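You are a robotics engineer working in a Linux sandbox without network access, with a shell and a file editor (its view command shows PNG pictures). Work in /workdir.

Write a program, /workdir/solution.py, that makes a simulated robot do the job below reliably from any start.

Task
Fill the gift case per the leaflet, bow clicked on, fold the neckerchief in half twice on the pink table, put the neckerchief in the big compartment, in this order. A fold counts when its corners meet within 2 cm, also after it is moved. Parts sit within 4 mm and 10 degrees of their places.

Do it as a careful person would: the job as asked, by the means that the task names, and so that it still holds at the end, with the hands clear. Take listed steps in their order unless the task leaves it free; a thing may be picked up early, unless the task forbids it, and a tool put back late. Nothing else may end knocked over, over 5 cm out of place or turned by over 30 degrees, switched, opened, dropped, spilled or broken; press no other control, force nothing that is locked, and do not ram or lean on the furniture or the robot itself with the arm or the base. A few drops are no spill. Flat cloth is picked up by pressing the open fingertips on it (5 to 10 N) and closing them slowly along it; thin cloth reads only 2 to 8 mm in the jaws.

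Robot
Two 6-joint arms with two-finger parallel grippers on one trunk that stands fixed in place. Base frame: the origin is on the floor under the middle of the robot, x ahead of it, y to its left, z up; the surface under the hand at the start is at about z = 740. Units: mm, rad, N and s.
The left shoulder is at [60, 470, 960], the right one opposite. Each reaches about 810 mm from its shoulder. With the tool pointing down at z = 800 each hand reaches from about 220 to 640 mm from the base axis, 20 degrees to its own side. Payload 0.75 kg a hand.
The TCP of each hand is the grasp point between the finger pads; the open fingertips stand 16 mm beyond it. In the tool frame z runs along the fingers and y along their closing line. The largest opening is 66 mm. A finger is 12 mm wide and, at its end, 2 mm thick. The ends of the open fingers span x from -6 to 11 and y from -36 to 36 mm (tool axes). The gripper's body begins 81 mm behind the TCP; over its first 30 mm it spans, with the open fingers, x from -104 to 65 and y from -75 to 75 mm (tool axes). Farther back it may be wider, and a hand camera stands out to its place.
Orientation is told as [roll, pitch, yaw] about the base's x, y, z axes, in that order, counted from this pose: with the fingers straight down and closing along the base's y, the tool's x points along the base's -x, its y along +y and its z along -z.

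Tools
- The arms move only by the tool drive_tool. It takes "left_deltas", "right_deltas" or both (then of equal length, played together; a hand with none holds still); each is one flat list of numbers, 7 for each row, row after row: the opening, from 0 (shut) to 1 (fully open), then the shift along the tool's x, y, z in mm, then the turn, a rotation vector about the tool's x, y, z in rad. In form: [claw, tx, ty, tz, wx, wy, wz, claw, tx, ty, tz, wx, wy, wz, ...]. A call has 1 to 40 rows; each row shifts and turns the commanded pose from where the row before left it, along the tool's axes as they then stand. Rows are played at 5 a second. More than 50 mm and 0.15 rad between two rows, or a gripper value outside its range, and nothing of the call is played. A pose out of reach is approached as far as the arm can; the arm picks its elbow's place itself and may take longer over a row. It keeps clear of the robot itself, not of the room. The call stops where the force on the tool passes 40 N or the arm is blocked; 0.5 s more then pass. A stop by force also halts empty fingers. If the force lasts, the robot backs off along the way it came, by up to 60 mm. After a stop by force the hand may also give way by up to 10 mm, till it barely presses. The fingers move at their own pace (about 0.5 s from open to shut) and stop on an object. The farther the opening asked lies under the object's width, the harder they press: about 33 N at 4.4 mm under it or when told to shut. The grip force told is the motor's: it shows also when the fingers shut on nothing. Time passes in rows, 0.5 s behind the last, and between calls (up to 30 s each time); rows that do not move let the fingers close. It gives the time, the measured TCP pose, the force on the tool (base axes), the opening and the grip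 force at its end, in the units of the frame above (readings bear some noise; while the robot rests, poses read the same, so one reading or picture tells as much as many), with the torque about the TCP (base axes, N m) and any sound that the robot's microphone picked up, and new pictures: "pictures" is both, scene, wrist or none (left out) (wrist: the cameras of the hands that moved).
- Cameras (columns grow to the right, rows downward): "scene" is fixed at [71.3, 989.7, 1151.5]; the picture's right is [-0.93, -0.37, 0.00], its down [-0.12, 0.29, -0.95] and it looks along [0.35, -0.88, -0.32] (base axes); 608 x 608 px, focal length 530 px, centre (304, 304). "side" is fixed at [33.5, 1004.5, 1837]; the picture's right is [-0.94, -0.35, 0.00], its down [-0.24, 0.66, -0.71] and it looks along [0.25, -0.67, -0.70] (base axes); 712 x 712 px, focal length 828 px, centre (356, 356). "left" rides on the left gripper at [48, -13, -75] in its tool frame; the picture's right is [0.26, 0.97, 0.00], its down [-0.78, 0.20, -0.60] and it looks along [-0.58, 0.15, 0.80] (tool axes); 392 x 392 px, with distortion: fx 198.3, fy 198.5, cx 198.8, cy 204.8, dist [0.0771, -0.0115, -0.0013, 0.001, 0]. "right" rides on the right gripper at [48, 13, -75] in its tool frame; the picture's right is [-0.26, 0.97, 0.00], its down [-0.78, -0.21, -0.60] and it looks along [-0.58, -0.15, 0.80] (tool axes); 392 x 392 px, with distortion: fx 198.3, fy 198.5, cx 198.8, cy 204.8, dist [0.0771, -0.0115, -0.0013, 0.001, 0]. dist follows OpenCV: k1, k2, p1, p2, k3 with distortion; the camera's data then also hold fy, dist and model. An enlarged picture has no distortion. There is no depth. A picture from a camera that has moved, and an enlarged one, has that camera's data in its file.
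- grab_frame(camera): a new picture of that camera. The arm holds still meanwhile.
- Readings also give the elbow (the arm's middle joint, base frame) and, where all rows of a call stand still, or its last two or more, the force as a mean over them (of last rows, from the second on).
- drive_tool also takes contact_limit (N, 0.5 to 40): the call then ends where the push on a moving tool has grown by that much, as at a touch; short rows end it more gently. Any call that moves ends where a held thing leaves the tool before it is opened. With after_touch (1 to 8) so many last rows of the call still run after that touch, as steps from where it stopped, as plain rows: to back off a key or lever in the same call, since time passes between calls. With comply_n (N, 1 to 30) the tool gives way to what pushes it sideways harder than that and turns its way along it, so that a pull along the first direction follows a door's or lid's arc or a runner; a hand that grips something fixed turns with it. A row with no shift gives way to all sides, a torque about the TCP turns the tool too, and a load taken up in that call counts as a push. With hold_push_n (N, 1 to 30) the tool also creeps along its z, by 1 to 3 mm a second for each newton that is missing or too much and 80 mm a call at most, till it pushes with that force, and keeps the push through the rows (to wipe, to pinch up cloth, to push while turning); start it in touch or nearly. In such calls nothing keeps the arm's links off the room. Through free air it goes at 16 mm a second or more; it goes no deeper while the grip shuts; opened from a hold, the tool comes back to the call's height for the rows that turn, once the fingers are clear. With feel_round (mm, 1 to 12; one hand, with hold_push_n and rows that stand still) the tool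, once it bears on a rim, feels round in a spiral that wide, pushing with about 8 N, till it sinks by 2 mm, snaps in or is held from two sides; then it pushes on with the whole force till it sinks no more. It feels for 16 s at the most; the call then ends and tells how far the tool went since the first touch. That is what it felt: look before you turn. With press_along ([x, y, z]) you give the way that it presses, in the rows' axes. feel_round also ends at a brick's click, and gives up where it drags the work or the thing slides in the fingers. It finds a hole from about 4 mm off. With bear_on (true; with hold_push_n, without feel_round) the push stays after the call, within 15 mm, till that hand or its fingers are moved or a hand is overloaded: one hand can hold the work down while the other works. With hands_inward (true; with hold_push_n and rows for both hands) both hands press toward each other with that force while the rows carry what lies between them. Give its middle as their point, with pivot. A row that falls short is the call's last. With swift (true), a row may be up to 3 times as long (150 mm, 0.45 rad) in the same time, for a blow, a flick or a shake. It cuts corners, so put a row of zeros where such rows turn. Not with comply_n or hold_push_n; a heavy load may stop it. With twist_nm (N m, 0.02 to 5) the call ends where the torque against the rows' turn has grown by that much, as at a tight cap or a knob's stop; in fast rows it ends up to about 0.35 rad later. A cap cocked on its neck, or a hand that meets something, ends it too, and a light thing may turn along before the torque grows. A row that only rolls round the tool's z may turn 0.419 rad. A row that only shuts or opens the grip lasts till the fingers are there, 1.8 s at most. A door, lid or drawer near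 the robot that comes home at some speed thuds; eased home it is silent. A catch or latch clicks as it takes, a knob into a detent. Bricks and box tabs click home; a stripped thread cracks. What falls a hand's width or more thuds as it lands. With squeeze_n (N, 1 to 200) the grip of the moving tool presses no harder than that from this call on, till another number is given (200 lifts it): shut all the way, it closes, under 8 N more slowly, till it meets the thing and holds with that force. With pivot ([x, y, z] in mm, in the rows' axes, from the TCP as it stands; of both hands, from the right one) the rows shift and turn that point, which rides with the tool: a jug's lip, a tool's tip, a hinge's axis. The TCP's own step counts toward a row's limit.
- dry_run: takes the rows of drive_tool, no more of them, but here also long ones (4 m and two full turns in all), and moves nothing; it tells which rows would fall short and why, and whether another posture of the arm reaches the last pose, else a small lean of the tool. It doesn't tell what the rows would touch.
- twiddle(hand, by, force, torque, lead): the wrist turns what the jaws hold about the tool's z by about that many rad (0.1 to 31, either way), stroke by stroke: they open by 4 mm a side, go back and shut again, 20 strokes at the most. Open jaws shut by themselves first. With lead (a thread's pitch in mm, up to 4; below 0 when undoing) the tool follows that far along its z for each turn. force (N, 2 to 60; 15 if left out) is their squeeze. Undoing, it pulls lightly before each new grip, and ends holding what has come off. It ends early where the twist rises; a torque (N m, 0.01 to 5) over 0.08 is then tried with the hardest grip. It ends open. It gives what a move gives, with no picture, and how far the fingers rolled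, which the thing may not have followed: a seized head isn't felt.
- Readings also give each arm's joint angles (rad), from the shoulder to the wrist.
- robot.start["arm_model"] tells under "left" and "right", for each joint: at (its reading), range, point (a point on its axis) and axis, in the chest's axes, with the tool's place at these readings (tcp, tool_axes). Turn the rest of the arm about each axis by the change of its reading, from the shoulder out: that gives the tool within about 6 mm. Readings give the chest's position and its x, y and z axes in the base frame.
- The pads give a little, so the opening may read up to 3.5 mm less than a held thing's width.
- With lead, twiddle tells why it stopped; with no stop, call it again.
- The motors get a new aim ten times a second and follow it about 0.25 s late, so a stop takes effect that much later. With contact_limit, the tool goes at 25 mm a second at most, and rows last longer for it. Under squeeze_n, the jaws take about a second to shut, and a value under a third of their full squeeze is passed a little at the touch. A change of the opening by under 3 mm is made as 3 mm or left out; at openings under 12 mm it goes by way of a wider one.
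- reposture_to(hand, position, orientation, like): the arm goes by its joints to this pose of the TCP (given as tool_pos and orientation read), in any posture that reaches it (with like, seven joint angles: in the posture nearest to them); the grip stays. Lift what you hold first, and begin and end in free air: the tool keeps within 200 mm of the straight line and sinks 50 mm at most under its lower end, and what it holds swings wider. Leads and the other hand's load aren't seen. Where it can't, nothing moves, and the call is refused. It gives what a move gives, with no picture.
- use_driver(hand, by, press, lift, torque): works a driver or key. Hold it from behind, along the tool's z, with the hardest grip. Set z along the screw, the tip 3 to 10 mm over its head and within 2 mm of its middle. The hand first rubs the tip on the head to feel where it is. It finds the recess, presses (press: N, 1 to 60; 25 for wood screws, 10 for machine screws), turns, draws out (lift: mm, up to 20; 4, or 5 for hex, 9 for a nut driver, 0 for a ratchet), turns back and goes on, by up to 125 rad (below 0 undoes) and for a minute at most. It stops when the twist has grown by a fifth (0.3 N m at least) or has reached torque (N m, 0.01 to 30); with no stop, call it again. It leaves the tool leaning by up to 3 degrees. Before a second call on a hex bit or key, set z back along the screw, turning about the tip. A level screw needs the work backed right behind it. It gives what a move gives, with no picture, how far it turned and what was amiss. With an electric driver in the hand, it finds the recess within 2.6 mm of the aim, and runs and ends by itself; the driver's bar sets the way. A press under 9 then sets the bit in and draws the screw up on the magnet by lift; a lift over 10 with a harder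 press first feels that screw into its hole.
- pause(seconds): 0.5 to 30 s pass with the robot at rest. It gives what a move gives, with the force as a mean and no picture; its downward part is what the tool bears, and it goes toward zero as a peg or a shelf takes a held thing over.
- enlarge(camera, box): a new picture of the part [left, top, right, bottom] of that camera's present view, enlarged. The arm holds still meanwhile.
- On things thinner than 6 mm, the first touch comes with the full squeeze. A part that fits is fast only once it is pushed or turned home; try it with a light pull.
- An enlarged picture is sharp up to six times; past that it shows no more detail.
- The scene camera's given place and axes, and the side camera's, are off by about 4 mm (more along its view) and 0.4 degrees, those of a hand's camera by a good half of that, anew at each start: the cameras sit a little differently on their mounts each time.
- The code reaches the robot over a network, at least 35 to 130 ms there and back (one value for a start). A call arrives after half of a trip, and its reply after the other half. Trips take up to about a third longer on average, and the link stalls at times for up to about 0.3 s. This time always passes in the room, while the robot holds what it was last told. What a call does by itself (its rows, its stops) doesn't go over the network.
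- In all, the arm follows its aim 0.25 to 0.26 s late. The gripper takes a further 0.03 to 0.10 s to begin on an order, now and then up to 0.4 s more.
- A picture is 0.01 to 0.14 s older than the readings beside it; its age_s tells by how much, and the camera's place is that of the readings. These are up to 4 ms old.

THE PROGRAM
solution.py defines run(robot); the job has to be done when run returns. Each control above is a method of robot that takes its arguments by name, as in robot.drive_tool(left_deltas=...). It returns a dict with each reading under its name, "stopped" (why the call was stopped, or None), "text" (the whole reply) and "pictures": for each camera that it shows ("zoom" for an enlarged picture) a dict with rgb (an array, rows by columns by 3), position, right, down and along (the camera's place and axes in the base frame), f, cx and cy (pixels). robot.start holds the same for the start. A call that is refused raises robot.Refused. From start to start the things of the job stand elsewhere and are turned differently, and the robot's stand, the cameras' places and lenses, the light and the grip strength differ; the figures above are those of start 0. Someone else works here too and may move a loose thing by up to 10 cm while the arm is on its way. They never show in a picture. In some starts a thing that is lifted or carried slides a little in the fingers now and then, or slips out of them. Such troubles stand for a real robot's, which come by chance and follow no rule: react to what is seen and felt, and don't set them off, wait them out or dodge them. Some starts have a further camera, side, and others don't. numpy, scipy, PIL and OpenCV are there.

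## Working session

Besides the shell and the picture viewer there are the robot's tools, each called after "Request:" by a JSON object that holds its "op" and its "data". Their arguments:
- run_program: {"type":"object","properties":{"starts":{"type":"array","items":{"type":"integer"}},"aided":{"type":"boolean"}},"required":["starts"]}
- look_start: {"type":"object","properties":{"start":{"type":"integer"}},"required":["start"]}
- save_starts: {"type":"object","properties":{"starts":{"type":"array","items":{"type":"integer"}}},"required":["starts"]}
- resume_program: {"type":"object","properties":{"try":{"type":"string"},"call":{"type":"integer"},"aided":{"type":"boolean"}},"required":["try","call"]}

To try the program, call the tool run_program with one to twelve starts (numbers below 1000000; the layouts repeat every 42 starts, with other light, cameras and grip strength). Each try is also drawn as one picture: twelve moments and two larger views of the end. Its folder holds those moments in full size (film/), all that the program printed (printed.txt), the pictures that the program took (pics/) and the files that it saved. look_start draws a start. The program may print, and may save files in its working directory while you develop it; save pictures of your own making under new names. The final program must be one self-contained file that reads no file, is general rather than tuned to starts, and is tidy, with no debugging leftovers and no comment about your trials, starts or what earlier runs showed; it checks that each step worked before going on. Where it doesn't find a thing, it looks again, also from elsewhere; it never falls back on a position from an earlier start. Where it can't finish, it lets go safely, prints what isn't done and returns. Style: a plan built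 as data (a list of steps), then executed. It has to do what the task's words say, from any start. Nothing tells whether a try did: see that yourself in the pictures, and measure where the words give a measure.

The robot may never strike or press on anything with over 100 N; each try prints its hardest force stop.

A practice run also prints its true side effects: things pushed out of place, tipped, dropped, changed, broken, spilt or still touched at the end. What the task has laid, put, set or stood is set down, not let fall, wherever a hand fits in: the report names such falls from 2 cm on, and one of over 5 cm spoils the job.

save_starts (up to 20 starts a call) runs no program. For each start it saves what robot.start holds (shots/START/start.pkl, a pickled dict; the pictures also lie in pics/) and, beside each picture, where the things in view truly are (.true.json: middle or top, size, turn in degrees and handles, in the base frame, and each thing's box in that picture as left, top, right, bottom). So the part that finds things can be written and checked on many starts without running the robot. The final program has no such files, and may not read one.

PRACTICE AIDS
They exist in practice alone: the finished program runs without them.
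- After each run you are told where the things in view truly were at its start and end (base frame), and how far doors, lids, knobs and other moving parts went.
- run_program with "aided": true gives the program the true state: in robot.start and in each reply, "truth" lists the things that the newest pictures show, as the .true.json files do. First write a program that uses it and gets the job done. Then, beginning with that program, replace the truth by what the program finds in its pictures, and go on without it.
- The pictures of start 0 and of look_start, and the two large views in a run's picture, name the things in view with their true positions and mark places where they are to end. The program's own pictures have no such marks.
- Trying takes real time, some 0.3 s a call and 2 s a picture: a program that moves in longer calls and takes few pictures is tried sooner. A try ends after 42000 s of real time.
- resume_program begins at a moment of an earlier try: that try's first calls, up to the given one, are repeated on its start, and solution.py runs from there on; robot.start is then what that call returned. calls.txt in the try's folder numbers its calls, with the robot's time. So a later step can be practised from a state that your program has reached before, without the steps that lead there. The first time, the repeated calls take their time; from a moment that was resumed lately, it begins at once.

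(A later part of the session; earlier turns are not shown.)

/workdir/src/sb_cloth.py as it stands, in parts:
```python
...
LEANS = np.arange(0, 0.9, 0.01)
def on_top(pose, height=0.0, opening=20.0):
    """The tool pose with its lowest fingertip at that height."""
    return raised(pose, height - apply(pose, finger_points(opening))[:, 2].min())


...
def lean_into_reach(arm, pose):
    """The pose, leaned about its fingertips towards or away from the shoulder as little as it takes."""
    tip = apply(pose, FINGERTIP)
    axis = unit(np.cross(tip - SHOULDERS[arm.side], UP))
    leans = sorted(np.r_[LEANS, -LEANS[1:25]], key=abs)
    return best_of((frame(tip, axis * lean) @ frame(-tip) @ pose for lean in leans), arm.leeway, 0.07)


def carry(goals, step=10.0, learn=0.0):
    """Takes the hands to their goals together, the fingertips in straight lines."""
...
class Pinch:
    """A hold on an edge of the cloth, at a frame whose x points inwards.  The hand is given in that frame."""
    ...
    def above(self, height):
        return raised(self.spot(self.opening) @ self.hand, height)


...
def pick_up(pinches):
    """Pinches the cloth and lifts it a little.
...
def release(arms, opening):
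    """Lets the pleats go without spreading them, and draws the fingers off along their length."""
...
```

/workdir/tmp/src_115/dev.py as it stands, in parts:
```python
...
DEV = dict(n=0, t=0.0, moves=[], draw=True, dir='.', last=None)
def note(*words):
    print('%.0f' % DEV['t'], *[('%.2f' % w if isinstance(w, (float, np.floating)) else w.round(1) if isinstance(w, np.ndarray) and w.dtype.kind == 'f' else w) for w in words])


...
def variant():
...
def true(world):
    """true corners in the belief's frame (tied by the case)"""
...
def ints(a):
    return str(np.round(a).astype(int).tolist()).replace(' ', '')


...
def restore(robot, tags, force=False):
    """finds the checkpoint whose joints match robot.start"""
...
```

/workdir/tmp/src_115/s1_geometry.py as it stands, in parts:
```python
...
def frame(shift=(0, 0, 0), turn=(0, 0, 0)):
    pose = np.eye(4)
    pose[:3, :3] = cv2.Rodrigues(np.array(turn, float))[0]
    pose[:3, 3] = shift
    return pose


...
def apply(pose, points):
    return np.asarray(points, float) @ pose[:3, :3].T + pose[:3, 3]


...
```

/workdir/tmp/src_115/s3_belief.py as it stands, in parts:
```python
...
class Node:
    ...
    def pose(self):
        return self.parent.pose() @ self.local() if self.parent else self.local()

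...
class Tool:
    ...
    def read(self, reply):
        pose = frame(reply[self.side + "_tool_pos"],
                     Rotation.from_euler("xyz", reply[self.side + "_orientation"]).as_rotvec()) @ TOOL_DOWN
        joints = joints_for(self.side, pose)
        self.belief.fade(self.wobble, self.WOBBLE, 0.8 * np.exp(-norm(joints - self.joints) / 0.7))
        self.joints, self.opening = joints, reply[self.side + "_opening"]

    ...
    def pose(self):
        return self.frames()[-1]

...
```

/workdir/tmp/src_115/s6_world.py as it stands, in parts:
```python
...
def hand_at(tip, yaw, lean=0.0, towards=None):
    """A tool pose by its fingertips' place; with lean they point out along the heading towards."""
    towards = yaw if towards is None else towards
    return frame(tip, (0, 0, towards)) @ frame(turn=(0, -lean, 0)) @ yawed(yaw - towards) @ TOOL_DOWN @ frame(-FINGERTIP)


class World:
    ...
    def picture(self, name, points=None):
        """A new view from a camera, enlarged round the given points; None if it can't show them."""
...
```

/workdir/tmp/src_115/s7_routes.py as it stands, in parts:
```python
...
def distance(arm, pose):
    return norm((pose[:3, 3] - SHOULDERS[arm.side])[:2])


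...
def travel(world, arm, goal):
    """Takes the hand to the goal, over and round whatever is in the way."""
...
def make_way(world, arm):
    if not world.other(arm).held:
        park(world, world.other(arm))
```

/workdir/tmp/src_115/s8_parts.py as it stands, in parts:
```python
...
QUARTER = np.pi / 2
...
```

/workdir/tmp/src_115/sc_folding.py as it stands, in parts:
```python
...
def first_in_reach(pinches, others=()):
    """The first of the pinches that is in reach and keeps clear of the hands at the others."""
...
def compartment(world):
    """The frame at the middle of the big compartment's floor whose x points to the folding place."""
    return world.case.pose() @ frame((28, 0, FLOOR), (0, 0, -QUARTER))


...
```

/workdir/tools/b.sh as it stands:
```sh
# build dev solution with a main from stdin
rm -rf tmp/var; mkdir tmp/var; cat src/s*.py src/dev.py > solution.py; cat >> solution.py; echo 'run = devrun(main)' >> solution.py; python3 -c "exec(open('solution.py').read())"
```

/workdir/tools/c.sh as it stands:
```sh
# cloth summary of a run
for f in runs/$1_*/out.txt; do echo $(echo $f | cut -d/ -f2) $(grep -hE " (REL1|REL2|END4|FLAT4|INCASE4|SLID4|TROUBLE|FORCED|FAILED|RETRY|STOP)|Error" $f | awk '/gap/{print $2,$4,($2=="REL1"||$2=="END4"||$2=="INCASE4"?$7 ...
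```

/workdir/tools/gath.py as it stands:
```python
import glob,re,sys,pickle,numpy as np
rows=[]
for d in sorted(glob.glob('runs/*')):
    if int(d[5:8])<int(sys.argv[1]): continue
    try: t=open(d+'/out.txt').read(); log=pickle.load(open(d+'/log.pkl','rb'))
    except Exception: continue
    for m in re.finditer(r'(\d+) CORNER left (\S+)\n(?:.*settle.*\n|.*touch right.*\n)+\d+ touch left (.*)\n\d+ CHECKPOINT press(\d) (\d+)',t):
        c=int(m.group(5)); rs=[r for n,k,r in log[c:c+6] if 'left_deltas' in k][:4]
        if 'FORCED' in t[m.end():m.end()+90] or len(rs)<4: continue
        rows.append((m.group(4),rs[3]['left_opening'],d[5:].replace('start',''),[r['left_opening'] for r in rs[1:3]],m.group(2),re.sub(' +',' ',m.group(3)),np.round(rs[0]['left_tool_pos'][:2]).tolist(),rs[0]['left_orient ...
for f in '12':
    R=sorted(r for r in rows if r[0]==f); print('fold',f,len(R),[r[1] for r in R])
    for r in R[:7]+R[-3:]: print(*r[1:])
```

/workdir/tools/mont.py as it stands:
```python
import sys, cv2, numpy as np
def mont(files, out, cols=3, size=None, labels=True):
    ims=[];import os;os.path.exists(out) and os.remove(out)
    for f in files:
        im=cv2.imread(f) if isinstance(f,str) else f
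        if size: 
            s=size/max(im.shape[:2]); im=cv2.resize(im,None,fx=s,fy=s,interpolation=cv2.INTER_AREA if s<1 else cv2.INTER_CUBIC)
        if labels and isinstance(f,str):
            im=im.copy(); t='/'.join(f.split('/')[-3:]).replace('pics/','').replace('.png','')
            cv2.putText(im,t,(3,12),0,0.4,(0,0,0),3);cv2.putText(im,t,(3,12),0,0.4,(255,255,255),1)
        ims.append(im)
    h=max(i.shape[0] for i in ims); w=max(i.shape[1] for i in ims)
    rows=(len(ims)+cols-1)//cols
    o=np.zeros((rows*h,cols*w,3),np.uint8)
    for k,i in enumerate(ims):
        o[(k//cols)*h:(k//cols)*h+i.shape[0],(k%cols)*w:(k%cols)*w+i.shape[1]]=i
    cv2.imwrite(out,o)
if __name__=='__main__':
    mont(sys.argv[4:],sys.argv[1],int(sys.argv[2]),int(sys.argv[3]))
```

Request:
{"op": "run_program", "data": {"starts": [17,18,1,25,63,6], "aided": true}}

```text
start 17: the program ran to its end; ended at 432 s after 252 calls; force stops 0; side effects: none; picture: runs/116_start17/film.png
truly, at the start (base frame, mm): long divider middle [415.0, 202.0, 765.0], turned 0.0 degrees; short divider middle [285.0, 333.0, 765.0], turned -90.0 degrees; short divider middle [285.0, 297.0, 765.0], turned -90.0 degrees; short divider middle [285.0, 261.0, 765.0], turned -90.0 degrees; greeting card middle [285.0, 369.0, 767.0], turned 0.0 degrees; soap box middle [437.0, 489.0, 779.0], turned 96.0 degrees; rose water bottle middle [450.0, 307.0, 785.0], turned -84.0 degrees; amber oil bottle middle [458.0, 409.0, 785.0], turned 64.0 degrees; incense box middle [650.0, 324.0, 779.0], turned 66.0 degrees; red bow middle [556.0, 283.0, 752.0], turned -3.0 degrees; neckerchief middle [465.0, -291.0, 740.0], its own corners [[280.0, -138.0, 740.0], [313.0, -476.0, 740.0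], [651.0, -443.0, 740.0], [618.0, -106.0, 743.0]], 100% lying open; pink table top [580.0, -70.0, 740.0], turned -90.0 degrees; big compartment top [447.0, 45.0, 746.0], turned -90.0 degrees; gift case middle [415.0, 45.0, 765.0], turned -90.0 degrees; gift case leaflet middle [695.0, -72.0, 873.0], turned -89.0 degrees
truly, at the end (base frame, mm): long divider middle [415.0, 202.0, 765.0], turned 0.0 degrees; short divider middle [285.0, 333.0, 765.0], turned -90.0 degrees; short divider middle [285.0, 297.0, 765.0], turned -90.0 degrees; short divider middle [285.0, 261.0, 765.0], turned -90.0 degrees; greeting card middle [285.0, 369.0, 767.0], turned 0.0 degrees; soap box middle [437.0, 489.0, 779.0], turned 96.0 degrees; rose water bottle middle [450.0, 307.0, 785.0], turned -84.0 degrees; amber oil bottle middle [458.0, 409.0, 785.0], turned 64.0 degrees; incense box middle [650.0, 324.0, 779.0], turned 66.0 degrees; red bow middle [556.0, 283.0, 752.0], turned -3.0 degrees; neckerchief middle [421.0, 66.0, 749.0], its own corners [[364.0, -7.0, 746.0], [362.0, -8.0, 749.0], [365.0, -11.0, 751.0], [363.0, -3.0, 746.0]], 21% lying open; pink table top [580.0, -70.0, 740.0], turned -90.0 degrees; big compartment top [427.0, 67.0, 746.0], turned -90.0 degrees; gift case middle [395.0, 67.0, 765.0], turned -90.0 degrees; gift case leaflet middle [695.0, -72.0, 873.0], turned -89.0 degrees

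start 18: the program ran to its end; ended at 423 s after 249 calls; force stops 0; side effects: none; picture: runs/116_start18/film.png
truly, at the start (base frame, mm): long divider middle [415.0, 202.0, 765.0], turned 0.0 degrees; short divider middle [285.0, 333.0, 765.0], turned -90.0 degrees; short divider middle [285.0, 297.0, 765.0], turned -90.0 degrees; short divider middle [285.0, 261.0, 765.0], turned -90.0 degrees; greeting card middle [285.0, 369.0, 767.0], turned 0.0 degrees; soap box middle [613.0, 341.0, 779.0], turned -69.0 degrees; rose water bottle middle [410.0, 388.0, 785.0], turned 171.0 degrees; amber oil bottle middle [331.0, 481.0, 785.0], turned -145.0 degrees; incense box middle [415.0, 261.0, 779.0], turned -44.0 degrees; red bow middle [520.0, 366.0, 752.0], turned 172.0 degrees; neckerchief middle [404.0, -292.0, 740.0], its own corners [[263.0, -97.0, 740.0], [209.0, -433.0, 740.0], [545.0, -487.0, 740.0], [599.0, -151.0, 740.0]], 100% lying open; pink table top [580.0, -70.0, 740.0], turned -90.0 degrees; big compartment top [447.0, 45.0, 746.0], turned -90.0 degrees; gift case middle [415.0, 45.0, 765.0], turned -90.0 degrees; gift case leaflet middle [720.0, 29.0, 873.0], turned -92.0 degrees
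truly, at the end (base frame, mm): long divider middle [415.0, 202.0, 765.0], turned 0.0 degrees; short divider middle [285.0, 333.0, 765.0], turned -90.0 degrees; short divider middle [285.0, 297.0, 765.0], turned -90.0 degrees; short divider middle [285.0, 261.0, 765.0], turned -90.0 degrees; greeting card middle [285.0, 369.0, 767.0], turned 0.0 degrees; soap box middle [613.0, 341.0, 779.0], turned -69.0 degrees; rose water bottle middle [410.0, 388.0, 785.0], turned 171.0 degrees; amber oil bottle middle [331.0, 481.0, 785.0], turned -145.0 degrees; incense box middle [415.0, 261.0, 779.0], turned -44.0 degrees; red bow middle [520.0, 366.0, 752.0], turned 172.0 degrees; neckerchief middle [417.0, 73.0, 750.0], its own corners [[367.0, 7.0, 747.0], [363.0, -6.0, 750.0], [366.0, -15.0, 749.0], [361.0, 9.0, 746.0]], 20% lying open; pink table top [580.0, -70.0, 740.0], turned -90.0 degrees; big compartment top [429.0, 64.0, 746.0], turned -90.0 degrees; gift case middle [397.0, 64.0, 765.0], turned -90.0 degrees; gift case leaflet middle [720.0, 29.0, 873.0], turned -92.0 degrees

start 1: the program ran to its end; ended at 436 s after 255 calls; force stops 0; side effects: none; picture: runs/116_start1/film.png
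truly, at the start (base frame, mm): long divider middle [415.0, 202.0, 765.0], turned 0.0 degrees; short divider middle [285.0, 333.0, 765.0], turned -90.0 degrees; short divider middle [285.0, 297.0, 765.0], turned -90.0 degrees; short divider middle [285.0, 261.0, 765.0], turned -90.0 degrees; greeting card middle [285.0, 369.0, 767.0], turned 0.0 degrees; soap box middle [642.0, 387.0, 779.0], turned -51.0 degrees; rose water bottle middle [327.0, 462.0, 785.0], turned -22.0 degrees; amber oil bottle middle [364.0, 338.0, 785.0], turned 147.0 degrees; incense box middle [543.0, 365.0, 779.0], turned -153.0 degrees; red bow middle [650.0, 154.0, 752.0], turned 178.0 degrees; neckerchief middle [415.0, -256.0, 740.0], its own corners [[257.0, -75.0, 740.0], [234.0, -414.0, 740.0], [573.0, -437.0, 740.0], [596.0, -98.0, 740.0]], 100% lying open; pink table top [580.0, -70.0, 740.0], turned -90.0 degrees; big compartment top [447.0, 45.0, 746.0], turned -90.0 degrees; gift case middle [415.0, 45.0, 765.0], turned -90.0 degrees
truly, at the end (base frame, mm): long divider middle [415.0, 202.0, 765.0], turned 0.0 degrees; short divider middle [285.0, 333.0, 765.0], turned -90.0 degrees; short divider middle [285.0, 297.0, 765.0], turned -90.0 degrees; short divider middle [285.0, 261.0, 765.0], turned -90.0 degrees; greeting card middle [285.0, 369.0, 767.0], turned 0.0 degrees; soap box middle [642.0, 387.0, 779.0], turned -51.0 degrees; rose water bottle middle [327.0, 462.0, 785.0], turned -22.0 degrees; amber oil bottle middle [364.0, 338.0, 785.0], turned 147.0 degrees; incense box middle [543.0, 365.0, 779.0], turned -153.0 degrees; red bow middle [650.0, 154.0, 752.0], turned 178.0 degrees; neckerchief middle [417.0, 71.0, 749.0], its own corners [[371.0, -2.0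, 750.0], [354.0, -1.0, 747.0], [357.0, -1.0, 752.0], [357.0, 2.0, 746.0]], 20% lying open; pink table top [580.0, -70.0, 740.0], turned -90.0 degrees; big compartment top [427.0, 66.0, 746.0], turned -90.0 degrees; gift case middle [395.0, 66.0, 765.0], turned -90.0 degrees

start 25: the program ran to its end; ended at 439 s after 247 calls; force stops 0; side effects: none; picture: runs/116_start25/film.png
truly, at the start (base frame, mm): long divider middle [415.0, 202.0, 765.0], turned 0.0 degrees; short divider middle [285.0, 333.0, 765.0], turned -90.0 degrees; short divider middle [285.0, 297.0, 765.0], turned -90.0 degrees; short divider middle [285.0, 261.0, 765.0], turned -90.0 degrees; greeting card middle [285.0, 369.0, 767.0], turned 0.0 degrees; soap box middle [406.0, 509.0, 779.0], turned -132.0 degrees; rose water bottle middle [467.0, 264.0, 785.0], turned 103.0 degrees; amber oil bottle middle [514.0, 431.0, 785.0], turned 120.0 degrees; incense box middle [260.0, 414.0, 779.0], turned 17.0 degrees; red bow middle [434.0, 408.0, 752.0], turned 46.0 degrees; neckerchief middle [414.0, -252.0, 740.0], its own corners [[250.0, -76.0, 740.0], [238.0, -416.0, 740.0], [578.0, -428.0, 740.0], [590.0, -88.0, 740.0]], 100% lying open; pink table top [580.0, -70.0, 740.0], turned -90.0 degrees; big compartment top [447.0, 45.0, 746.0], turned -90.0 degrees; gift case middle [415.0, 45.0, 765.0], turned -90.0 degrees; gift case leaflet middle [717.0, 114.0, 873.0], turned -94.0 degrees
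truly, at the end (base frame, mm): long divider middle [415.0, 202.0, 765.0], turned 0.0 degrees; short divider middle [285.0, 333.0, 765.0], turned -90.0 degrees; short divider middle [285.0, 297.0, 765.0], turned -90.0 degrees; short divider middle [285.0, 261.0, 765.0], turned -90.0 degrees; greeting card middle [285.0, 369.0, 767.0], turned 0.0 degrees; soap box middle [406.0, 509.0, 779.0], turned -132.0 degrees; rose water bottle middle [467.0, 264.0, 785.0], turned 103.0 degrees; amber oil bottle middle [514.0, 431.0, 785.0], turned 120.0 degrees; incense box middle [260.0, 414.0, 779.0], turned 17.0 degrees; red bow middle [434.0, 408.0, 752.0], turned 46.0 degrees; neckerchief middle [421.0, 69.0, 750.0], its own corners [[344.0, 25.0, 746.0], [345.0, 9.0, 747.0], [350.0, 5.0, 747.0], [351.0, 15.0, 746.0]], 21% lying open; pink table top [580.0, -70.0, 740.0], turned -90.0 degrees; big compartment top [427.0, 66.0, 746.0], turned -90.0 degrees; gift case middle [395.0, 66.0, 765.0], turned -90.0 degrees; gift case leaflet middle [717.0, 114.0, 873.0], turned -94.0 degrees

start 63: the program ran to its end; ended at 419 s after 236 calls; force stops 0; side effects: none; picture: runs/116_start63/film.png
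truly, at the start (base frame, mm): long divider middle [330.0, 277.0, 759.0], turned 5.0 degrees; short divider middle [285.0, 383.0, 765.0], turned -90.0 degrees; short divider middle [285.0, 347.0, 765.0], turned -90.0 degrees; short divider middle [285.0, 311.0, 765.0], turned -90.0 degrees; greeting card middle [285.0, 419.0, 767.0], turned 0.0 degrees; soap box middle [527.0, 305.0, 779.0], turned -95.0 degrees; rose water bottle middle [595.0, 329.0, 785.0], turned 92.0 degrees; amber oil bottle middle [574.0, 458.0, 785.0], turned -176.0 degrees; incense box middle [556.0, 392.0, 779.0], turned 60.0 degrees; red bow middle [470.0, 395.0, 752.0], turned -157.0 degrees; neckerchief middle [376.0, -246.0, 740.0], its own corners [[205.0, -77.0, 740.0], [207.0, -417.0, 740.0], [547.0, -415.0, 740.0], [545.0, -75.0, 740.0]], 100% lying open; pink table top [580.0, -20.0, 740.0], turned -90.0 degrees; big compartment top [447.0, 95.0, 746.0], turned -90.0 degrees; gift case middle [415.0, 95.0, 765.0], turned -90.0 degrees
truly, at the end (base frame, mm): long divider middle [330.0, 277.0, 759.0], turned 5.0 degrees; short divider middle [285.0, 383.0, 765.0], turned -90.0 degrees; short divider middle [285.0, 347.0, 765.0], turned -90.0 degrees; short divider middle [285.0, 311.0, 765.0], turned -90.0 degrees; greeting card middle [285.0, 419.0, 767.0], turned 0.0 degrees; soap box middle [527.0, 305.0, 779.0], turned -95.0 degrees; rose water bottle middle [595.0, 329.0, 785.0], turned 92.0 degrees; amber oil bottle middle [574.0, 458.0, 785.0], turned -176.0 degrees; incense box middle [556.0, 392.0, 779.0], turned 60.0 degrees; red bow middle [470.0, 395.0, 752.0], turned -157.0 degrees; neckerchief middle [447.0, 89.0, 749.0], its own corners [[384.0, 20.0, 746.0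], [392.0, 10.0, 753.0], [386.0, 16.0, 753.0], [392.0, 19.0, 746.0]], 21% lying open; big compartment top [447.0, 95.0, 746.0], turned -90.0 degrees; gift case middle [415.0, 95.0, 765.0], turned -90.0 degrees

start 6: the program ran to its end; ended at 472 s after 258 calls; force stops 0; side effects: none; picture: runs/116_start6/film.png
truly, at the start (base frame, mm): long divider middle [415.0, 202.0, 765.0], turned 0.0 degrees; short divider middle [285.0, 333.0, 765.0], turned -90.0 degrees; short divider middle [285.0, 297.0, 765.0], turned -90.0 degrees; short divider middle [285.0, 261.0, 765.0], turned -90.0 degrees; greeting card middle [285.0, 369.0, 767.0], turned 0.0 degrees; soap box middle [480.0, 416.0, 779.0], turned 10.0 degrees; rose water bottle middle [722.0, 339.0, 785.0], turned 175.0 degrees; amber oil bottle middle [609.0, 175.0, 785.0], turned -69.0 degrees; incense box middle [618.0, 265.0, 779.0], turned 105.0 degrees; red bow middle [475.0, 271.0, 752.0], turned -138.0 degrees; neckerchief middle [437.0, -290.0, 740.0], its own corners [[325.0, -77.0, 740.0], [224.0, -402.0, 740.0], [549.0, -503.0, 740.0], [650.0, -178.0, 740.0]], 100% lying open; pink table top [580.0, -70.0, 740.0], turned -90.0 degrees; big compartment top [447.0, 45.0, 746.0], turned -90.0 degrees; gift case middle [415.0, 45.0, 765.0], turned -90.0 degrees
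truly, at the end (base frame, mm): long divider middle [415.0, 202.0, 765.0], turned 0.0 degrees; short divider middle [285.0, 333.0, 765.0], turned -90.0 degrees; short divider middle [285.0, 297.0, 765.0], turned -90.0 degrees; short divider middle [285.0, 261.0, 765.0], turned -90.0 degrees; greeting card middle [285.0, 369.0, 767.0], turned 0.0 degrees; soap box middle [480.0, 416.0, 779.0], turned 10.0 degrees; rose water bottle middle [722.0, 339.0, 785.0], turned 175.0 degrees; amber oil bottle middle [609.0, 175.0, 785.0], turned -69.0 degrees; incense box middle [618.0, 265.0, 779.0], turned 105.0 degrees; red bow middle [475.0, 271.0, 752.0], turned -138.0 degrees; neckerchief middle [427.0, 67.0, 749.0], its own corners [[364.0, 2.0, 747.0], [364.0, -13.0, 747.0], [366.0, -9.0, 750.0], [374.0, -2.0, 746.0]], 21% lying open; pink table top [580.0, -70.0, 740.0], turned -90.0 degrees; big compartment top [427.0, 66.0, 746.0], turned -90.0 degrees; gift case middle [395.0, 66.0, 765.0], turned -90.0 degrees
```

```bash
cd /workdir; sh tools/c.sh 116; python3 tools/gath.py 116 | cut -c1-200 | grep fold; grep -hE "LAND|REL|END4|FLAT|INCASE|HELD|TEST" runs/116_start18/out.txt runs/116_start25/out.txt | cut -c1-200; python3 tools/stat.py 105
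```

```text
116_start1 REL1 22 [[-10,-10,17],[0,4,4]] REL2 19 END4 19 [[3,17,5],[1,-2,2],[-2,1,7]] FLAT4 19 INCASE4 17 [[4,14,4],[3,-3,1],[3,0,6]] 0.20
116_start17 REL1 8 [[-7,-3,1],[2,6,3]] REL2 13 END4 11 [[2,11,0],[3,0,4],[3,4,6]] FLAT4 12 INCASE4 10 [[4,1,0],[5,-1,3],[8,2,5]] 0.21
116_start18 REL1 8 [[-6,-3,3],[3,7,0]] REL2 14 END4 15 [[3,7,3],[10,2,3],[15,4,2]] FLAT4 16 INCASE4 25 [[2,6,1],[15,2,4],[24,5,3]] 0.20
116_start25 REL1 16 [[-2,-10,12],[3,7,5]] REL2 13 END4 13 [[-7,-8,0],[6,-6,1],[3,-2,2]] FLAT4 13 INCASE4 21 [[-10,-7,0],[6,-6,1],[10,-1,1]] 0.21
116_start6 REL1 14 [[5,-10,8],[2,6,1]] REL2 12 END4 12 [[-6,-8,1],[1,-10,2],[-6,-10,4]] FLAT4 14 INCASE4 15 [[-4,-10,1],[11,-10,1],[7,-8,4]] 0.21
116_start63 REL1 12 [[4,-9,7],[3,2,4]] REL2 11 END4 12 [[-3,-4,0],[5,0,5],[-5,-7,3]] FLAT4 13 INCASE4 15 [[-1,-8,0],[9,0,7],[3,-6,7]] 0.21
fold 1 6 [1.6, 1.6, 1.7, 1.7, 1.7, 1.8]
fold 2 6 [1.6, 1.7, 1.7, 1.8, 1.8, 1.8]
133 TEST ['r', 'l'] [(1.7, 16.1), (1.7, 14.9)]
133 HELD1 [[-2,-12,8]] [[-4,16,4]]
159 REL1 gap 8 xy 8 [[-6,-3,3],[3,7,0]] [-1,-6] 14 0.49
263 TEST ['r', 'l'] [(1.7, 16.1), (1.8, 15.6)]
263 HELD2 [[-8,-25,18],[-4,-22,18]] []
284 LAND2 gap 30 xy 19 [[3,7,3],[-10,2,28],[-14,-3,26]] [-6,-2] 33 0.22
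291 REL2 gap 14 xy 10 [[4,7,3],[9,2,7],[3,-4,13]] [-7,-3] 34 0.22
310 END4 gap 15 xy 15 [[3,7,3],[10,2,3],[15,4,2]] [-13,-1] 34 0.22
374 FLAT4 gap 16 xy 16 [[4,6,2],[11,3,2],[15,4,1]] [76,-72] 35 0.23
393 TEST ['r'] [(2.2, 15.9)]
408 INCASE4 gap 25 xy 25 [[2,6,1],[15,2,4],[24,5,3]] [56,-64] 38 0.20
134 TEST ['r', 'l'] [(1.7, 12.9), (1.7, 12.8)]
134 HELD1 [[-1,-12,6]] [[-1,10,11]]
163 REL1 gap 16 xy 10 [[-2,-10,12],[3,7,5]] [-2,-4] 12 0.49
267 TEST ['r', 'l'] [(1.8, 13.5), (1.7, 13.5)]
267 HELD2 [[1,-28,25],[-4,-27,18]] []
290 LAND2 gap 30 xy 12 [[-5,1,11],[-6,-3,29],[-12,0,27]] [-2,0] 31 0.24
297 REL2 gap 13 xy 9 [[-4,-1,9],[4,-6,10],[-4,-5,11]] [-2,0] 19 0.24
319 END4 gap 13 xy 13 [[-7,-8,0],[6,-6,1],[3,-2,2]] [-8,0] 19 0.23
387 FLAT4 gap 13 xy 13 [[-9,-5,0],[4,-8,1],[0,-3,3]] [63,-80] 18 0.24
408 TEST ['r'] [(2.5, 13.6)]
424 INCASE4 gap 21 xy 21 [[-10,-7,0],[6,-6,1],[10,-1,1]] [52,-72] 29 0.21
13 [('105', -23, -8), ('109', -26, -9), ('116', -26, -9)]
REL 13 best landing (-25, -9) mean [[-1.0, 0.0, 3.0], [5.0, 0.0, 6.0], [-3.0, -3.0, 8.0]] sd [[3.0, 7.0, 4.0], [7.0, 4.0, 3.0], [4.0, 4.0, 3.0]]
  3D [10, 10, 12, 12, 13, 13, 14, 15, 15, 16, 19, 20, 23]
  >20: 3D 2 xy 1 side3D 2
END 13 best landing (-27, -8) mean [[-2.0, -0.0, 1.0], [4.0, 2.0, 3.0], [-3.0, -1.0, 5.0]] sd [[4.0, 8.0, 2.0], [6.0, 4.0, 2.0], [6.0, 4.0, 3.0]]
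  3D [10, 11, 12, 12, 12, 12, 14, 15, 15, 16, 17, 18, 23]
  >20: 3D 1 xy 1 side3D 1
INCASE 13 best landing (-33, -9) mean [[-1.0, -3.0, 1.0], [1.0, -1.0, 3.0], [-2.0, -2.0, 5.0]] sd [[5.0, 8.0, 1.0], [6.0, 5.0, 3.0], [8.0, 5.0, 2.0]]
  3D [7, 10, 11, 11, 12, 12, 14, 14, 15, 18, 18, 19, 20]
  >20: 3D 1 xy 0 side3D 1
109_start25 [-26  -9] ['[[0,-8,10],[0,4,7]]'] LAND[[2,4,7],[1,8,34],[-14,-1,20]] REL[[2,3,3],[19,6,2],[-3,-2,3]] END[[2,3,1],[19,9,1],[0,-3,3]] INCASE[[1,0,1],[17,4,2],[2,-6,4]]
116_start1 [-26  -9] ['[[-10,-10,17],[0,4,4]]'] LAND[[-2,12,17],[-12,1,21],[-17,0,17]] REL[[2,14,12],[1,-1,8],[-10,0,11]] END[[3,17,5],[1,-2,2],[-2,1,7]] INCASE[[4,14,4],[3,-3,1],[3,0,6]]
116_start18 [-26  -9] ['[[-6,-3,3],[3,7,0]]'] LAND[[3,7,3],[-10,2,28],[-14,-3,26]] REL[[4,7,3],[9,2,7],[3,-4,13]] END[[3,7,3],[10,2,3],[15,4,2]] INCASE[[2,6,1],[15,2,4],[24,5,3]]
```

```bash
cd /workdir && cat > tools/stow.py <<'E'
import glob,re,sys,json,numpy as np
rows=[]
for f in sorted(glob.glob('runs/*/out.txt')):
    if int(f[5:8])<int(sys.argv[1]): continue
    t=open(f).read(); r={}
    for k in ('END4','FLAT4','INCASE4'):
        m=re.findall(k+r' gap (\d+) xy (\d+) (\S+)',t)
        if m: r[k]=(int(m[-1][0]),np.array(json.loads(m[-1][2])))
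    if len(r)==3: rows.append((f[5:-8].replace('start',''),r))
np.set_printoptions(linewidth=200,precision=1,suppress=True)
for run in sorted({n[:3] for n,r in rows}):
    D=np.array([r['INCASE4'][1]-r['FLAT4'][1] for n,r in rows if n[:3]==run])[:,:,:2]
    E=np.array([r['FLAT4'][1]-r['END4'][1] for n,r in rows if n[:3]==run])[:,:,:2]
    print(run,len(D),'stow dx',[d[:,0].tolist() for d in D],'slide',E.mean(0)[:,0],'gaps',[(r['END4'][0],r['INCASE4'][0]) for n,r in rows if n[:3]==run])
D=np.array([r['INCASE4'][1]-r['FLAT4'][1] for n,r in rows]); print(np.median(D,0),D.std(0))
E
python3 tools/stow.py 80
```

```text
080 6 stow dx [[3, 7, 15], [2, 10, 14], [1, -3, 21], [1, 6, 10], [0, 0, 1], [1, 1, 6]] slide [ 0.2 -0.8 -3.5] gaps [(21, 20), (21, 17), (157, 133), (21, 11), (16, 17), (14, 11)]
081 6 stow dx [[1, 0, 3], [0, 1, 4], [0, 0, 1], [0, 2, 11], [1, 2, 6], [0, -1, 14]] slide [ 0.3  0.8 -4. ] gaps [(15, 14), (15, 13), (19, 18), (20, 22), (17, 15), (14, 14)]
087 5 stow dx [[-2, 0, -1], [1, 0, 7], [0, 1, 13], [-2, -4, 1], [-1, -2, 2]] slide [ 1.  1. -1.] gaps [(17, 18), (13, 13), (122, 103), (18, 17), (17, 15)]
099 4 stow dx [[-2, -3, 4], [1, -5, -1], [-4, -1, 4], [-1, 2, 4]] slide [-3.  -3.8 -4. ] gaps [(30, 34), (40, 41), (28, 34), (11, 14)]
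100 6 stow dx [[1, 3, 5], [0, 1, 4], [0, 1, 3], [-1, 0, 1], [0, 1, 3], [0, 2, 8]] slide [ 0.3 -0.3 -0.7] gaps [(15, 13), (14, 14), (11, 11), (15, 21), (12, 12), (12, 10)]
105 4 stow dx [[2, 4, 10], [2, 2, 6], [0, 2, 6], [-1, 2, 6]] slide [ 0.5 -0.8 -2.8] gaps [(16, 16), (14, 14), (16, 17), (18, 20)]
109 3 stow dx [[1, -1, 1], [-1, -2, 2], [3, 3, 10]] slide [-0.3  0.7  2.3] gaps [(16, 16), (22, 18), (11, 15)]
116 6 stow dx [[0, 3, 7], [1, 2, 5], [-2, 4, 9], [-1, 2, 10], [1, 11, 14], [3, 4, 9]] slide [ 0.2 -0.5 -1.2] gaps [(19, 17), (11, 10), (15, 25), (13, 21), (12, 15), (12, 15)]
[[ 0.  -2.   0. ]
 [ 1.  -1.   0. ]
 [ 6.  -0.5 -0.5]] [[1.5 1.8 0.7]
 [3.2 2.2 1.4]
 [4.9 3.9 3.7]]
```

```bash
cd /workdir && cat tools/stat.py; python3 tools/stat.py 80 | head -12 | cut -c1-330
```

```text
import re,glob,sys,json,numpy as np,itertools
first=int(sys.argv[1]); last=int(sys.argv[2]) if len(sys.argv)>2 else 999
rows=[]
for d in sorted(glob.glob('runs/*')):
    n=int(d[5:8])
    if n<first or n>last: continue
    try: t=open(d+'/out.txt').read(); s=open(d+'/solution.py').read()
    except: continue
    if 'RESTORED' in t: continue
    m=re.findall(r'PLAN\[14\]\[2\]\[0\].landing = \((-?\d+), (-?\d+)',s) or re.findall(r'Fold\(2, \d+, \{[^}]*\}, \((-?\d+), (-?\d+)',s)
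    if not m: continue
    r={'d':d[5:],'land':np.array(m[-1],int)}
    for tag,a,b in re.findall(r'\d+ (\S+) gap \d+ (?:xy \d+ )?(\[\[\S+\]\]) (\[\S+\])',t):
        a=np.array(json.loads(a))
        if len(a)==3: r.setdefault(re.sub(r'[\d_.]','',tag).replace('STROKE','END'),(a,np.array(json.loads(b))))
    if 'REL' in r and abs(r['REL'][0]).max()<60: rows.append(r)
def gap(a,k=3,side=False):
    c=np.r_[a,[[0,0,0]]][:,:k]
    return max(np.linalg.norm(c[i]-c[j]) for i,j in ([(0,1),(1,2),(2,3),(3,0)] if side else itertools.combinations(range(4),2)))
print(len(rows),[(r['d'][:3],*r['land'].tolist()) for r in rows[::6]])
for tag in ('REL','END','INCASE'):
    R=[r for r in rows if tag in r and (tag=='REL' or 'END' not in r or r['END'][1][0]-r['REL'][1][0]<20)]
    if not R: continue
    A=lambda x,y:np.array([r[tag][0]+np.outer([0,1,1],[*((x,y)-r['land']),0]) for r in R])
    best=min((np.mean([gap(a)**4 for a in A(x,y)]),x,y) for x in range(-45,0) for y in range(-20,5))
    a=A(*best[1:])
    print(tag,len(R),'best landing',best[1:],'mean',a.mean(0).round().tolist(),'sd',a.std(0).round().tolist())
    print('  3D',sorted(int(round(gap(b))) for b in a)); print('  >20: 3D %d xy %d side3D %d'%(sum(gap(b)>20 for b in a),sum(gap(b,2)>20 for b in a),sum(gap(b,3,True)>20 for b in a)))
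for r in rows:
    sh=np.outer([0,1,1],[*((-29,-10)-r['land']),0])
    if any(gap(r[t][0]+sh)>18.5 for t in ('END','INCASE') if t in r):
        t=open('runs/'+r['d']+'/out.txt').read()
        print(r['d'],r['land'],re.findall(r'(?:REL1|END1) gap \d+ (?:xy \d+ )?(\S+)',t)[-1:],*[k+str(r[k][0].tolist()).replace(' ','') for k in ('LAND','REL','END','INCASE') if k in r])
40 [('080', -30, -11), ('081', -23, -8), ('087', -23, -8), ('099', -23, -8), ('100', -23, -8), ('105', -23, -8), ('116', -26, -9)]
REL 40 best landing (-22, -9) mean [[-2.0, 1.0, 3.0], [1.0, 2.0, 9.0], [-4.0, -2.0, 8.0]] sd [[4.0, 11.0, 4.0], [9.0, 9.0, 5.0], [7.0, 8.0, 4.0]]
  3D [11, 11, 11, 12, 12, 12, 12, 12, 13, 14, 14, 14, 15, 15, 15, 15, 15, 15, 15, 17, 17, 17, 17, 17, 18, 19, 19, 19, 19, 20, 20, 20, 21, 22, 24, 24, 28, 29, 41, 41]
  >20: 3D 8 xy 4 side3D 6
END 40 best landing (-27, -8) mean [[-2.0, 0.0, 1.0], [1.0, 3.0, 5.0], [-6.0, -1.0, 5.0]] sd [[4.0, 12.0, 2.0], [7.0, 10.0, 4.0], [8.0, 8.0, 3.0]]
  3D [10, 11, 12, 12, 12, 12, 12, 12, 13, 13, 13, 13, 14, 14, 14, 14, 14, 14, 15, 15, 16, 16, 17, 17, 17, 17, 17, 17, 18, 18, 18, 19, 19, 19, 19, 23, 26, 26, 41, 42]
  >20: 3D 5 xy 5 side3D 5
INCASE 38 best landing (-27, -6) mean [[-1.0, -3.0, 1.0], [2.0, 3.0, 5.0], [-2.0, -1.0, 5.0]] sd [[5.0, 9.0, 1.0], [8.0, 9.0, 4.0], [11.0, 6.0, 3.0]]
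  3D [10, 10, 10, 11, 11, 12, 14, 14, 14, 14, 15, 15, 15, 15, 15, 15, 15, 16, 16, 16, 16, 16, 16, 17, 17, 18, 18, 18, 18, 19, 19, 20, 21, 22, 25, 30, 31, 43]
  >20: 3D 7 xy 5 side3D 4
080_start11 [-30 -11] ['[[10,-10,0],[11,5,0]]'] LAND[[-3,-13,0],[-36,-11,22],[-86,19,10]] REL[[-3,-12,0],[-14,-12,27],[-13,-5,20]] END[[-3,-13,0],[-9,-19,3],[-8,-9,4]] INCASE[[-3,-15,0],[-7,-18,2],[-18,-6,5]]
080_start15 [-30 -11] ['[[-1,-9,14],[2,7,7]]'] LAND[[-10,-9,5],[-23,-14,23],[-22,-14,16]] REL[[-9,-9,2],[-6,-13,10],[-14,-14,2]] END[[-10,-9,2],[-8,-11,9],[-15,-15,1]] INCASE[[-6,-10,0],[4,-14,9],[-1,-16,4]]
```

```bash
cd /workdir && cat tmp/tc.py; for s in 6 18 25; do grep -E "CHECKPOINT (ready|press3)" runs/116_start$s/out.txt; done; sed -n 1,224p src/dev.py | grep -n "def " 
```

```text
import pickle,sys,numpy as np
log=pickle.load(open('runs/'+sys.argv[1]+'/log.pkl','rb'))
for i,(n,k,r) in enumerate(log):
    t=[t for t in r.get('truth') or [] if t['name']=='neckerchief']
    if t and int(sys.argv[2])<=i<=int(sys.argv[3]):
        print(i,n,k.get('camera'),np.round(t[0]['own_corners']).astype(int).tolist(),t[0].get('top_z'),t[0].get('centre'))
420 CHECKPOINT ready 236
432 CHECKPOINT press3 241
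374 CHECKPOINT ready 227
386 CHECKPOINT press3 232
387 CHECKPOINT ready 224
400 CHECKPOINT press3 230
8:def note(*words):
12:def record(reply):
18:def trace(view, node, outline, share):
37:    def __init__(self, robot):
40:    def __getattr__(self, name):
41:        def call(**k):
53:def devrun(main):
54:    def go(robot):
69:def compare(world, names=None):
90:def true_misfit(part, place):
101:def all_steps(robot, first=0, last=99):
110:def variant():
120:def true(world):
132:def ints(a):
136:def near(world, tag, F):
142:def filled(world, arm):
148:def held(world, tag, F, arms):
155:def shot(world, tag, pts=None):
164:def result(world, tag, F):
174:def hem_result(world, tag, hem):
179:def checkpoint(world, tag, extra=None):
186:        def persistent_id(self, o):
193:def constants():
199:def restore(robot, tags, force=False):
205:        def persistent_load(self, k):
218:def draw_silhouette(views, grid, mask, free):
```

```bash
cd /workdir && sed -n 108,216p src/dev.py
```

```text
def variant():
    for k in range(99):
        try:
            os.mkdir('/workdir/tmp/var/%d' % k)
            note('VARIANT', k)
            return k
        except FileExistsError:
            pass


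def true(world):
    """true corners in the belief's frame (tied by the case)"""
    for cam in world.fixed_cameras[::-1] + ['right', 'left']:
        tr = world.robot.grab_frame(camera=cam).get('truth') if world.robot.start.get('truth') else None
        t = [t for t in tr or [] if t['name'] == 'neckerchief']
        if t:
            c = DEV['corners'] = np.array(t[0]['own_corners'], float); DEV['top'] = int(t[0]['top_z'] - 740), t[0].get('lies_open')
            if world.cloth.layers == 1 and c[:, 2].max() < 742 and norm(c[0] - c[3]) > 300:
                DEV['M'] = world.cloth.pose() @ inv(frame((*c.mean(0)[:2], 740), (0, 0, heading(c[2] - c[1] + c[3] - c[0]))))
            return apply(DEV.get('M', np.eye(4)), c)


def ints(a):
    return str(np.round(a).astype(int).tolist()).replace(' ', '')


def near(world, tag, F):
    c = true(world)
    if c is not None:
        d = apply(inv(F), c); note(tag, ints(d[norm(d, axis=1) < 60]))


def filled(world, arm):
    K = world.case.pose(); r = Room(world, arm, world.things)
    r.solids += [(CASE, inv(K))] + [(a[0].shape, inv(K @ a[1].local)) for _, _, a in PLAN if len(a) == 2 and isinstance(a[0], Kind)]
    return int(r.arm_gap(arm.pose()))


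def held(world, tag, F, arms):
    c = true(world)
    if c is not None:
        ds = [apply(inv(F), c) - apply(inv(F), a.tip()) for a in arms]
        note(tag + str(world.cloth.layers), *[ints(d[norm(d, axis=1) < 70]) for d in ds])


def shot(world, tag, pts=None):
    if DEV.get('shots') is not False and world.robot.start.get('truth'):
        if pts is None:
            m = true(world); pts = np.r_[m + 30, m - 30, m - (70, 0, 0)]
        v = world.picture('scene', pts); DEV['k'] = DEV.get('k', 0) + 1
        if v:
            cv2.imwrite('c%02d_%s%d.jpg' % (DEV['k'], tag, world.cloth.layers), np.clip(v.rgb[..., ::-1], 0, 255).astype(np.uint8))


def result(world, tag, F):
    c = true(world)
    if c is not None:
        pairs = [(0, 3), (1, 2)] if world.cloth.layers == 1 else list(itertools.combinations(range(4), 2))
        d = np.array([c[i] - c[j] for i, j in pairs])
        rel = (d if len(d) == 2 else c[:3] - c[3]) @ F[:3, :3]
        note(tag + str(world.cloth.layers), 'gap %d xy %d' % (round(norm(d, axis=1).max()), round(norm(d[:, :2], axis=1).max())), ints(rel), ints(apply(inv(F), c)[3 if len(rel) == 3 else 2, :2]), *DEV['top'])
        shot(world, tag)


def hem_result(world, tag, hem):
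    if hem.fold.layers > 1 or tag != 'LAND':
        result(world, tag, hem.place @ frame((0, -hem.half - hem.fold.insets["right"], 0)))


def checkpoint(world, tag, extra=None):
    import sys, types
    if not DEV.get('checkpoints'):
        return
    m = sys.modules[__name__] = types.ModuleType(__name__); m.__dict__.update(globals())

    class P(pickle.Pickler):
        def persistent_id(self, o):
            return 'robot' if o is world.robot else 'none' if isinstance(o, np.ndarray) and o.size > 140000 and o is not world.belief.cov else known.get(id(o))
    known = constants(); known = {id(v): k for k, v in known.items()}
    P(open('cp_%s.pkl' % tag, 'wb')).dump((world, extra, {k: DEV[k] for k in ('M', 't') if k in DEV}))
    note('CHECKPOINT', tag, len(world.robot.log) - 1)


def constants():
    c = {k: v for k, v in globals().items() if isinstance(v, (Shape, Kind))}
    c.update({'plan%d_%d' % (i, j): a for i, step in enumerate(PLAN) for j, a in enumerate(step[2])})
    return c


def restore(robot, tags, force=False):
    """finds the checkpoint whose joints match robot.start"""
    import sys, types, glob
    m = sys.modules[__name__] = types.ModuleType(__name__); m.__dict__.update(globals()); known = constants()

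    class U(pickle.Unpickler):
        def persistent_load(self, k):
            return robot if k == 'robot' else known.get(k)
    for f in sorted(glob.glob('/workdir/runs/%s.pkl' % tags)):
        world, extra, dev = U(open(f, 'rb')).load()
        if force:
            for a in world.arms.values():
                a.read(robot.start); a.command, a.in_step = a.tool.joints, False
        if all(norm(a.tool.joints - joints_for(s, frame(robot.start[s + '_tool_pos'], Rotation.from_euler('xyz', robot.start[s + '_orientation']).as_rotvec()) @ TOOL_DOWN)) < 0.004 for s, a in world.arms.items()):
            DEV.update(dev, world=world); note('RESTORED', f.split('/')[-2:])
            return world, extra
    raise Trouble('no checkpoint')
```

```bash
cd /workdir && cat > tmp/step.py <<'E'
def main(robot):
    DEV.update(draw=False, checkpoints=False, shots=False)
    world, _ = restore(robot, '116_*/cp_ready')
    v = VARS[variant()]; note('V', v)
    cloth, middle, right = world.cloth, compartment(world), world.arms["right"]
    arm = right
    out = []
    def log(tag):
        c = true(world)
        if c is not None:
            out.append(tag + ints((c[:3] - c[3]) @ middle[:3, :3]) + (ints(apply(inv(middle), c[3])) if v.get('all') else ''))
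            if v.get('pics'):
                p = world.picture('side' if 'side' in world.fixed_cameras else 'scene', np.r_[apply(middle, np.array([[-60, -90, 0], [-60, 90, 0]])), c + 20, c - 20])
                cv2.imwrite('s%02d.jpg' % len(out), np.clip(p.rgb[..., ::-1], 0, 255).astype(np.uint8))
            return int(round(max(norm(a - b) for a in c for b in c)))
    g0 = log('flat')
    crease = cloth.pose() @ frame((-cloth.shape.high[0], v.get('y', 0), 0))
    pinch = first_in_reach(Pinch(arm, crease, on_top(hand_at((0, 0, 0), QUARTER, lean)), v.get('op', 38), 3, v.get('creep', 0.7)) for lean in LEANS)
    make_way(world, arm)
    arm.grip = pinch.opening
    travel(world, arm, lean_into_reach(arm, pinch.above(60)))
    pick_up([pinch])
    v.get('all') and log('up')
    carry({arm: middle @ frame((135, v.get('y', 0), 56)) @ pinch.hand}, 8)
    v.get('all') and log('135')
    for x, z in v.get('way', ((75, 52), (20, 39))) + ((max(-42, distance(arm, middle) - 716), 10),):
        carry({arm: middle @ on_top(hand_at((x, v.get('y', 0), 0), QUARTER), z)}, 8)
        v.get('all') and log(str(int(x)))
    release([arm], 16)
    g1 = log('in')
    print('RES', v, g0, g1, *out, DEV['top'])
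VARS = [dict(all=1, pics=1)] * 3
E
sh tools/b.sh < tmp/step.py
```

```text
(no output)
```

Request:
{"op": "resume_program", "data": {"try": "116_start18", "call": 227, "aided": true}}

```text
start 18: the program ran to its end; ended at 409 s after 30 calls; force stops 0; side effects: none; picture: runs/117_start18/film.png
truly, at the start (base frame, mm): long divider middle [415.0, 202.0, 765.0], turned 0.0 degrees; short divider middle [285.0, 333.0, 765.0], turned -90.0 degrees; short divider middle [285.0, 297.0, 765.0], turned -90.0 degrees; short divider middle [285.0, 261.0, 765.0], turned -90.0 degrees; greeting card middle [285.0, 369.0, 767.0], turned 0.0 degrees; soap box middle [613.0, 341.0, 779.0], turned -69.0 degrees; rose water bottle middle [410.0, 388.0, 785.0], turned 171.0 degrees; amber oil bottle middle [331.0, 481.0, 785.0], turned -145.0 degrees; incense box middle [415.0, 261.0, 779.0], turned -44.0 degrees; red bow middle [520.0, 366.0, 752.0], turned 172.0 degrees; neckerchief middle [404.0, -292.0, 740.0], its own corners [[263.0, -97.0, 740.0], [209.0, -433.0, 740.0], [545.0, -487.0, 740.0], [599.0, -151.0, 740.0]], 100% lying open; pink table top [580.0, -70.0, 740.0], turned -90.0 degrees; big compartment top [447.0, 45.0, 746.0], turned -90.0 degrees; gift case middle [415.0, 45.0, 765.0], turned -90.0 degrees; gift case leaflet middle [720.0, 29.0, 873.0], turned -92.0 degrees
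truly, at the end (base frame, mm): long divider middle [415.0, 202.0, 765.0], turned 0.0 degrees; short divider middle [285.0, 333.0, 765.0], turned -90.0 degrees; short divider middle [285.0, 297.0, 765.0], turned -90.0 degrees; short divider middle [285.0, 261.0, 765.0], turned -90.0 degrees; greeting card middle [285.0, 369.0, 767.0], turned 0.0 degrees; soap box middle [613.0, 341.0, 779.0], turned -69.0 degrees; rose water bottle middle [410.0, 388.0, 785.0], turned 171.0 degrees; amber oil bottle middle [331.0, 481.0, 785.0], turned -145.0 degrees; incense box middle [415.0, 261.0, 779.0], turned -44.0 degrees; red bow middle [520.0, 366.0, 752.0], turned 172.0 degrees; neckerchief middle [419.0, 69.0, 751.0], its own corners [[367.0, 4.0, 748.0], [366.0, -8.0, 749.0], [369.0, -19.0, 748.0], [363.0, 5.0, 746.0]], 19% lying open; pink table top [580.0, -70.0, 740.0], turned -90.0 degrees; big compartment top [429.0, 64.0, 746.0], turned -90.0 degrees; gift case middle [397.0, 64.0, 765.0], turned -90.0 degrees; gift case leaflet middle [720.0, 29.0, 873.0], turned -92.0 degrees
```

Request:
{"op": "resume_program", "data": {"try": "116_start6", "call": 236, "aided": true}}

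```text
start 6: the program ran to its end; ended at 459 s after 30 calls; force stops 0; side effects: none; picture: runs/118_start6/film.png
truly, at the start (base frame, mm): long divider middle [415.0, 202.0, 765.0], turned 0.0 degrees; short divider middle [285.0, 333.0, 765.0], turned -90.0 degrees; short divider middle [285.0, 297.0, 765.0], turned -90.0 degrees; short divider middle [285.0, 261.0, 765.0], turned -90.0 degrees; greeting card middle [285.0, 369.0, 767.0], turned 0.0 degrees; soap box middle [480.0, 416.0, 779.0], turned 10.0 degrees; rose water bottle middle [722.0, 339.0, 785.0], turned 175.0 degrees; amber oil bottle middle [609.0, 175.0, 785.0], turned -69.0 degrees; incense box middle [618.0, 265.0, 779.0], turned 105.0 degrees; red bow middle [475.0, 271.0, 752.0], turned -138.0 degrees; neckerchief middle [437.0, -290.0, 740.0], its own corners [[325.0, -77.0, 740.0], [224.0, -402.0, 740.0], [549.0, -503.0, 740.0], [650.0, -178.0, 740.0]], 100% lying open; pink table top [580.0, -70.0, 740.0], turned -90.0 degrees; big compartment top [447.0, 45.0, 746.0], turned -90.0 degrees; gift case middle [415.0, 45.0, 765.0], turned -90.0 degrees
truly, at the end (base frame, mm): long divider middle [415.0, 202.0, 765.0], turned 0.0 degrees; short divider middle [285.0, 333.0, 765.0], turned -90.0 degrees; short divider middle [285.0, 297.0, 765.0], turned -90.0 degrees; short divider middle [285.0, 261.0, 765.0], turned -90.0 degrees; greeting card middle [285.0, 369.0, 767.0], turned 0.0 degrees; soap box middle [480.0, 416.0, 779.0], turned 10.0 degrees; rose water bottle middle [722.0, 339.0, 785.0], turned 175.0 degrees; amber oil bottle middle [609.0, 175.0, 785.0], turned -69.0 degrees; incense box middle [618.0, 265.0, 779.0], turned 105.0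 degrees; red bow middle [475.0, 271.0, 752.0], turned -138.0 degrees; neckerchief middle [426.0, 72.0, 750.0], its own corners [[364.0, 7.0, 747.0], [367.0, -10.0, 747.0], [367.0, -4.0, 751.0], [373.0, 2.0, 746.0]], 20% lying open; pink table top [580.0, -70.0, 740.0], turned -90.0 degrees; big compartment top [427.0, 66.0, 746.0], turned -90.0 degrees; gift case middle [395.0, 66.0, 765.0], turned -90.0 degrees; gift case leaflet middle [770.0, -54.0, 873.0], turned -88.0 degrees
```

```bash
cd /workdir && grep -h "RES " runs/117*/printed.txt runs/118*/printed.txt | tr ' ' '\n' | tail -n +5; python3 tools/mont.py tmp/m.png 4 380 runs/117*/s0*.jpg
```

```text
(no output)
```

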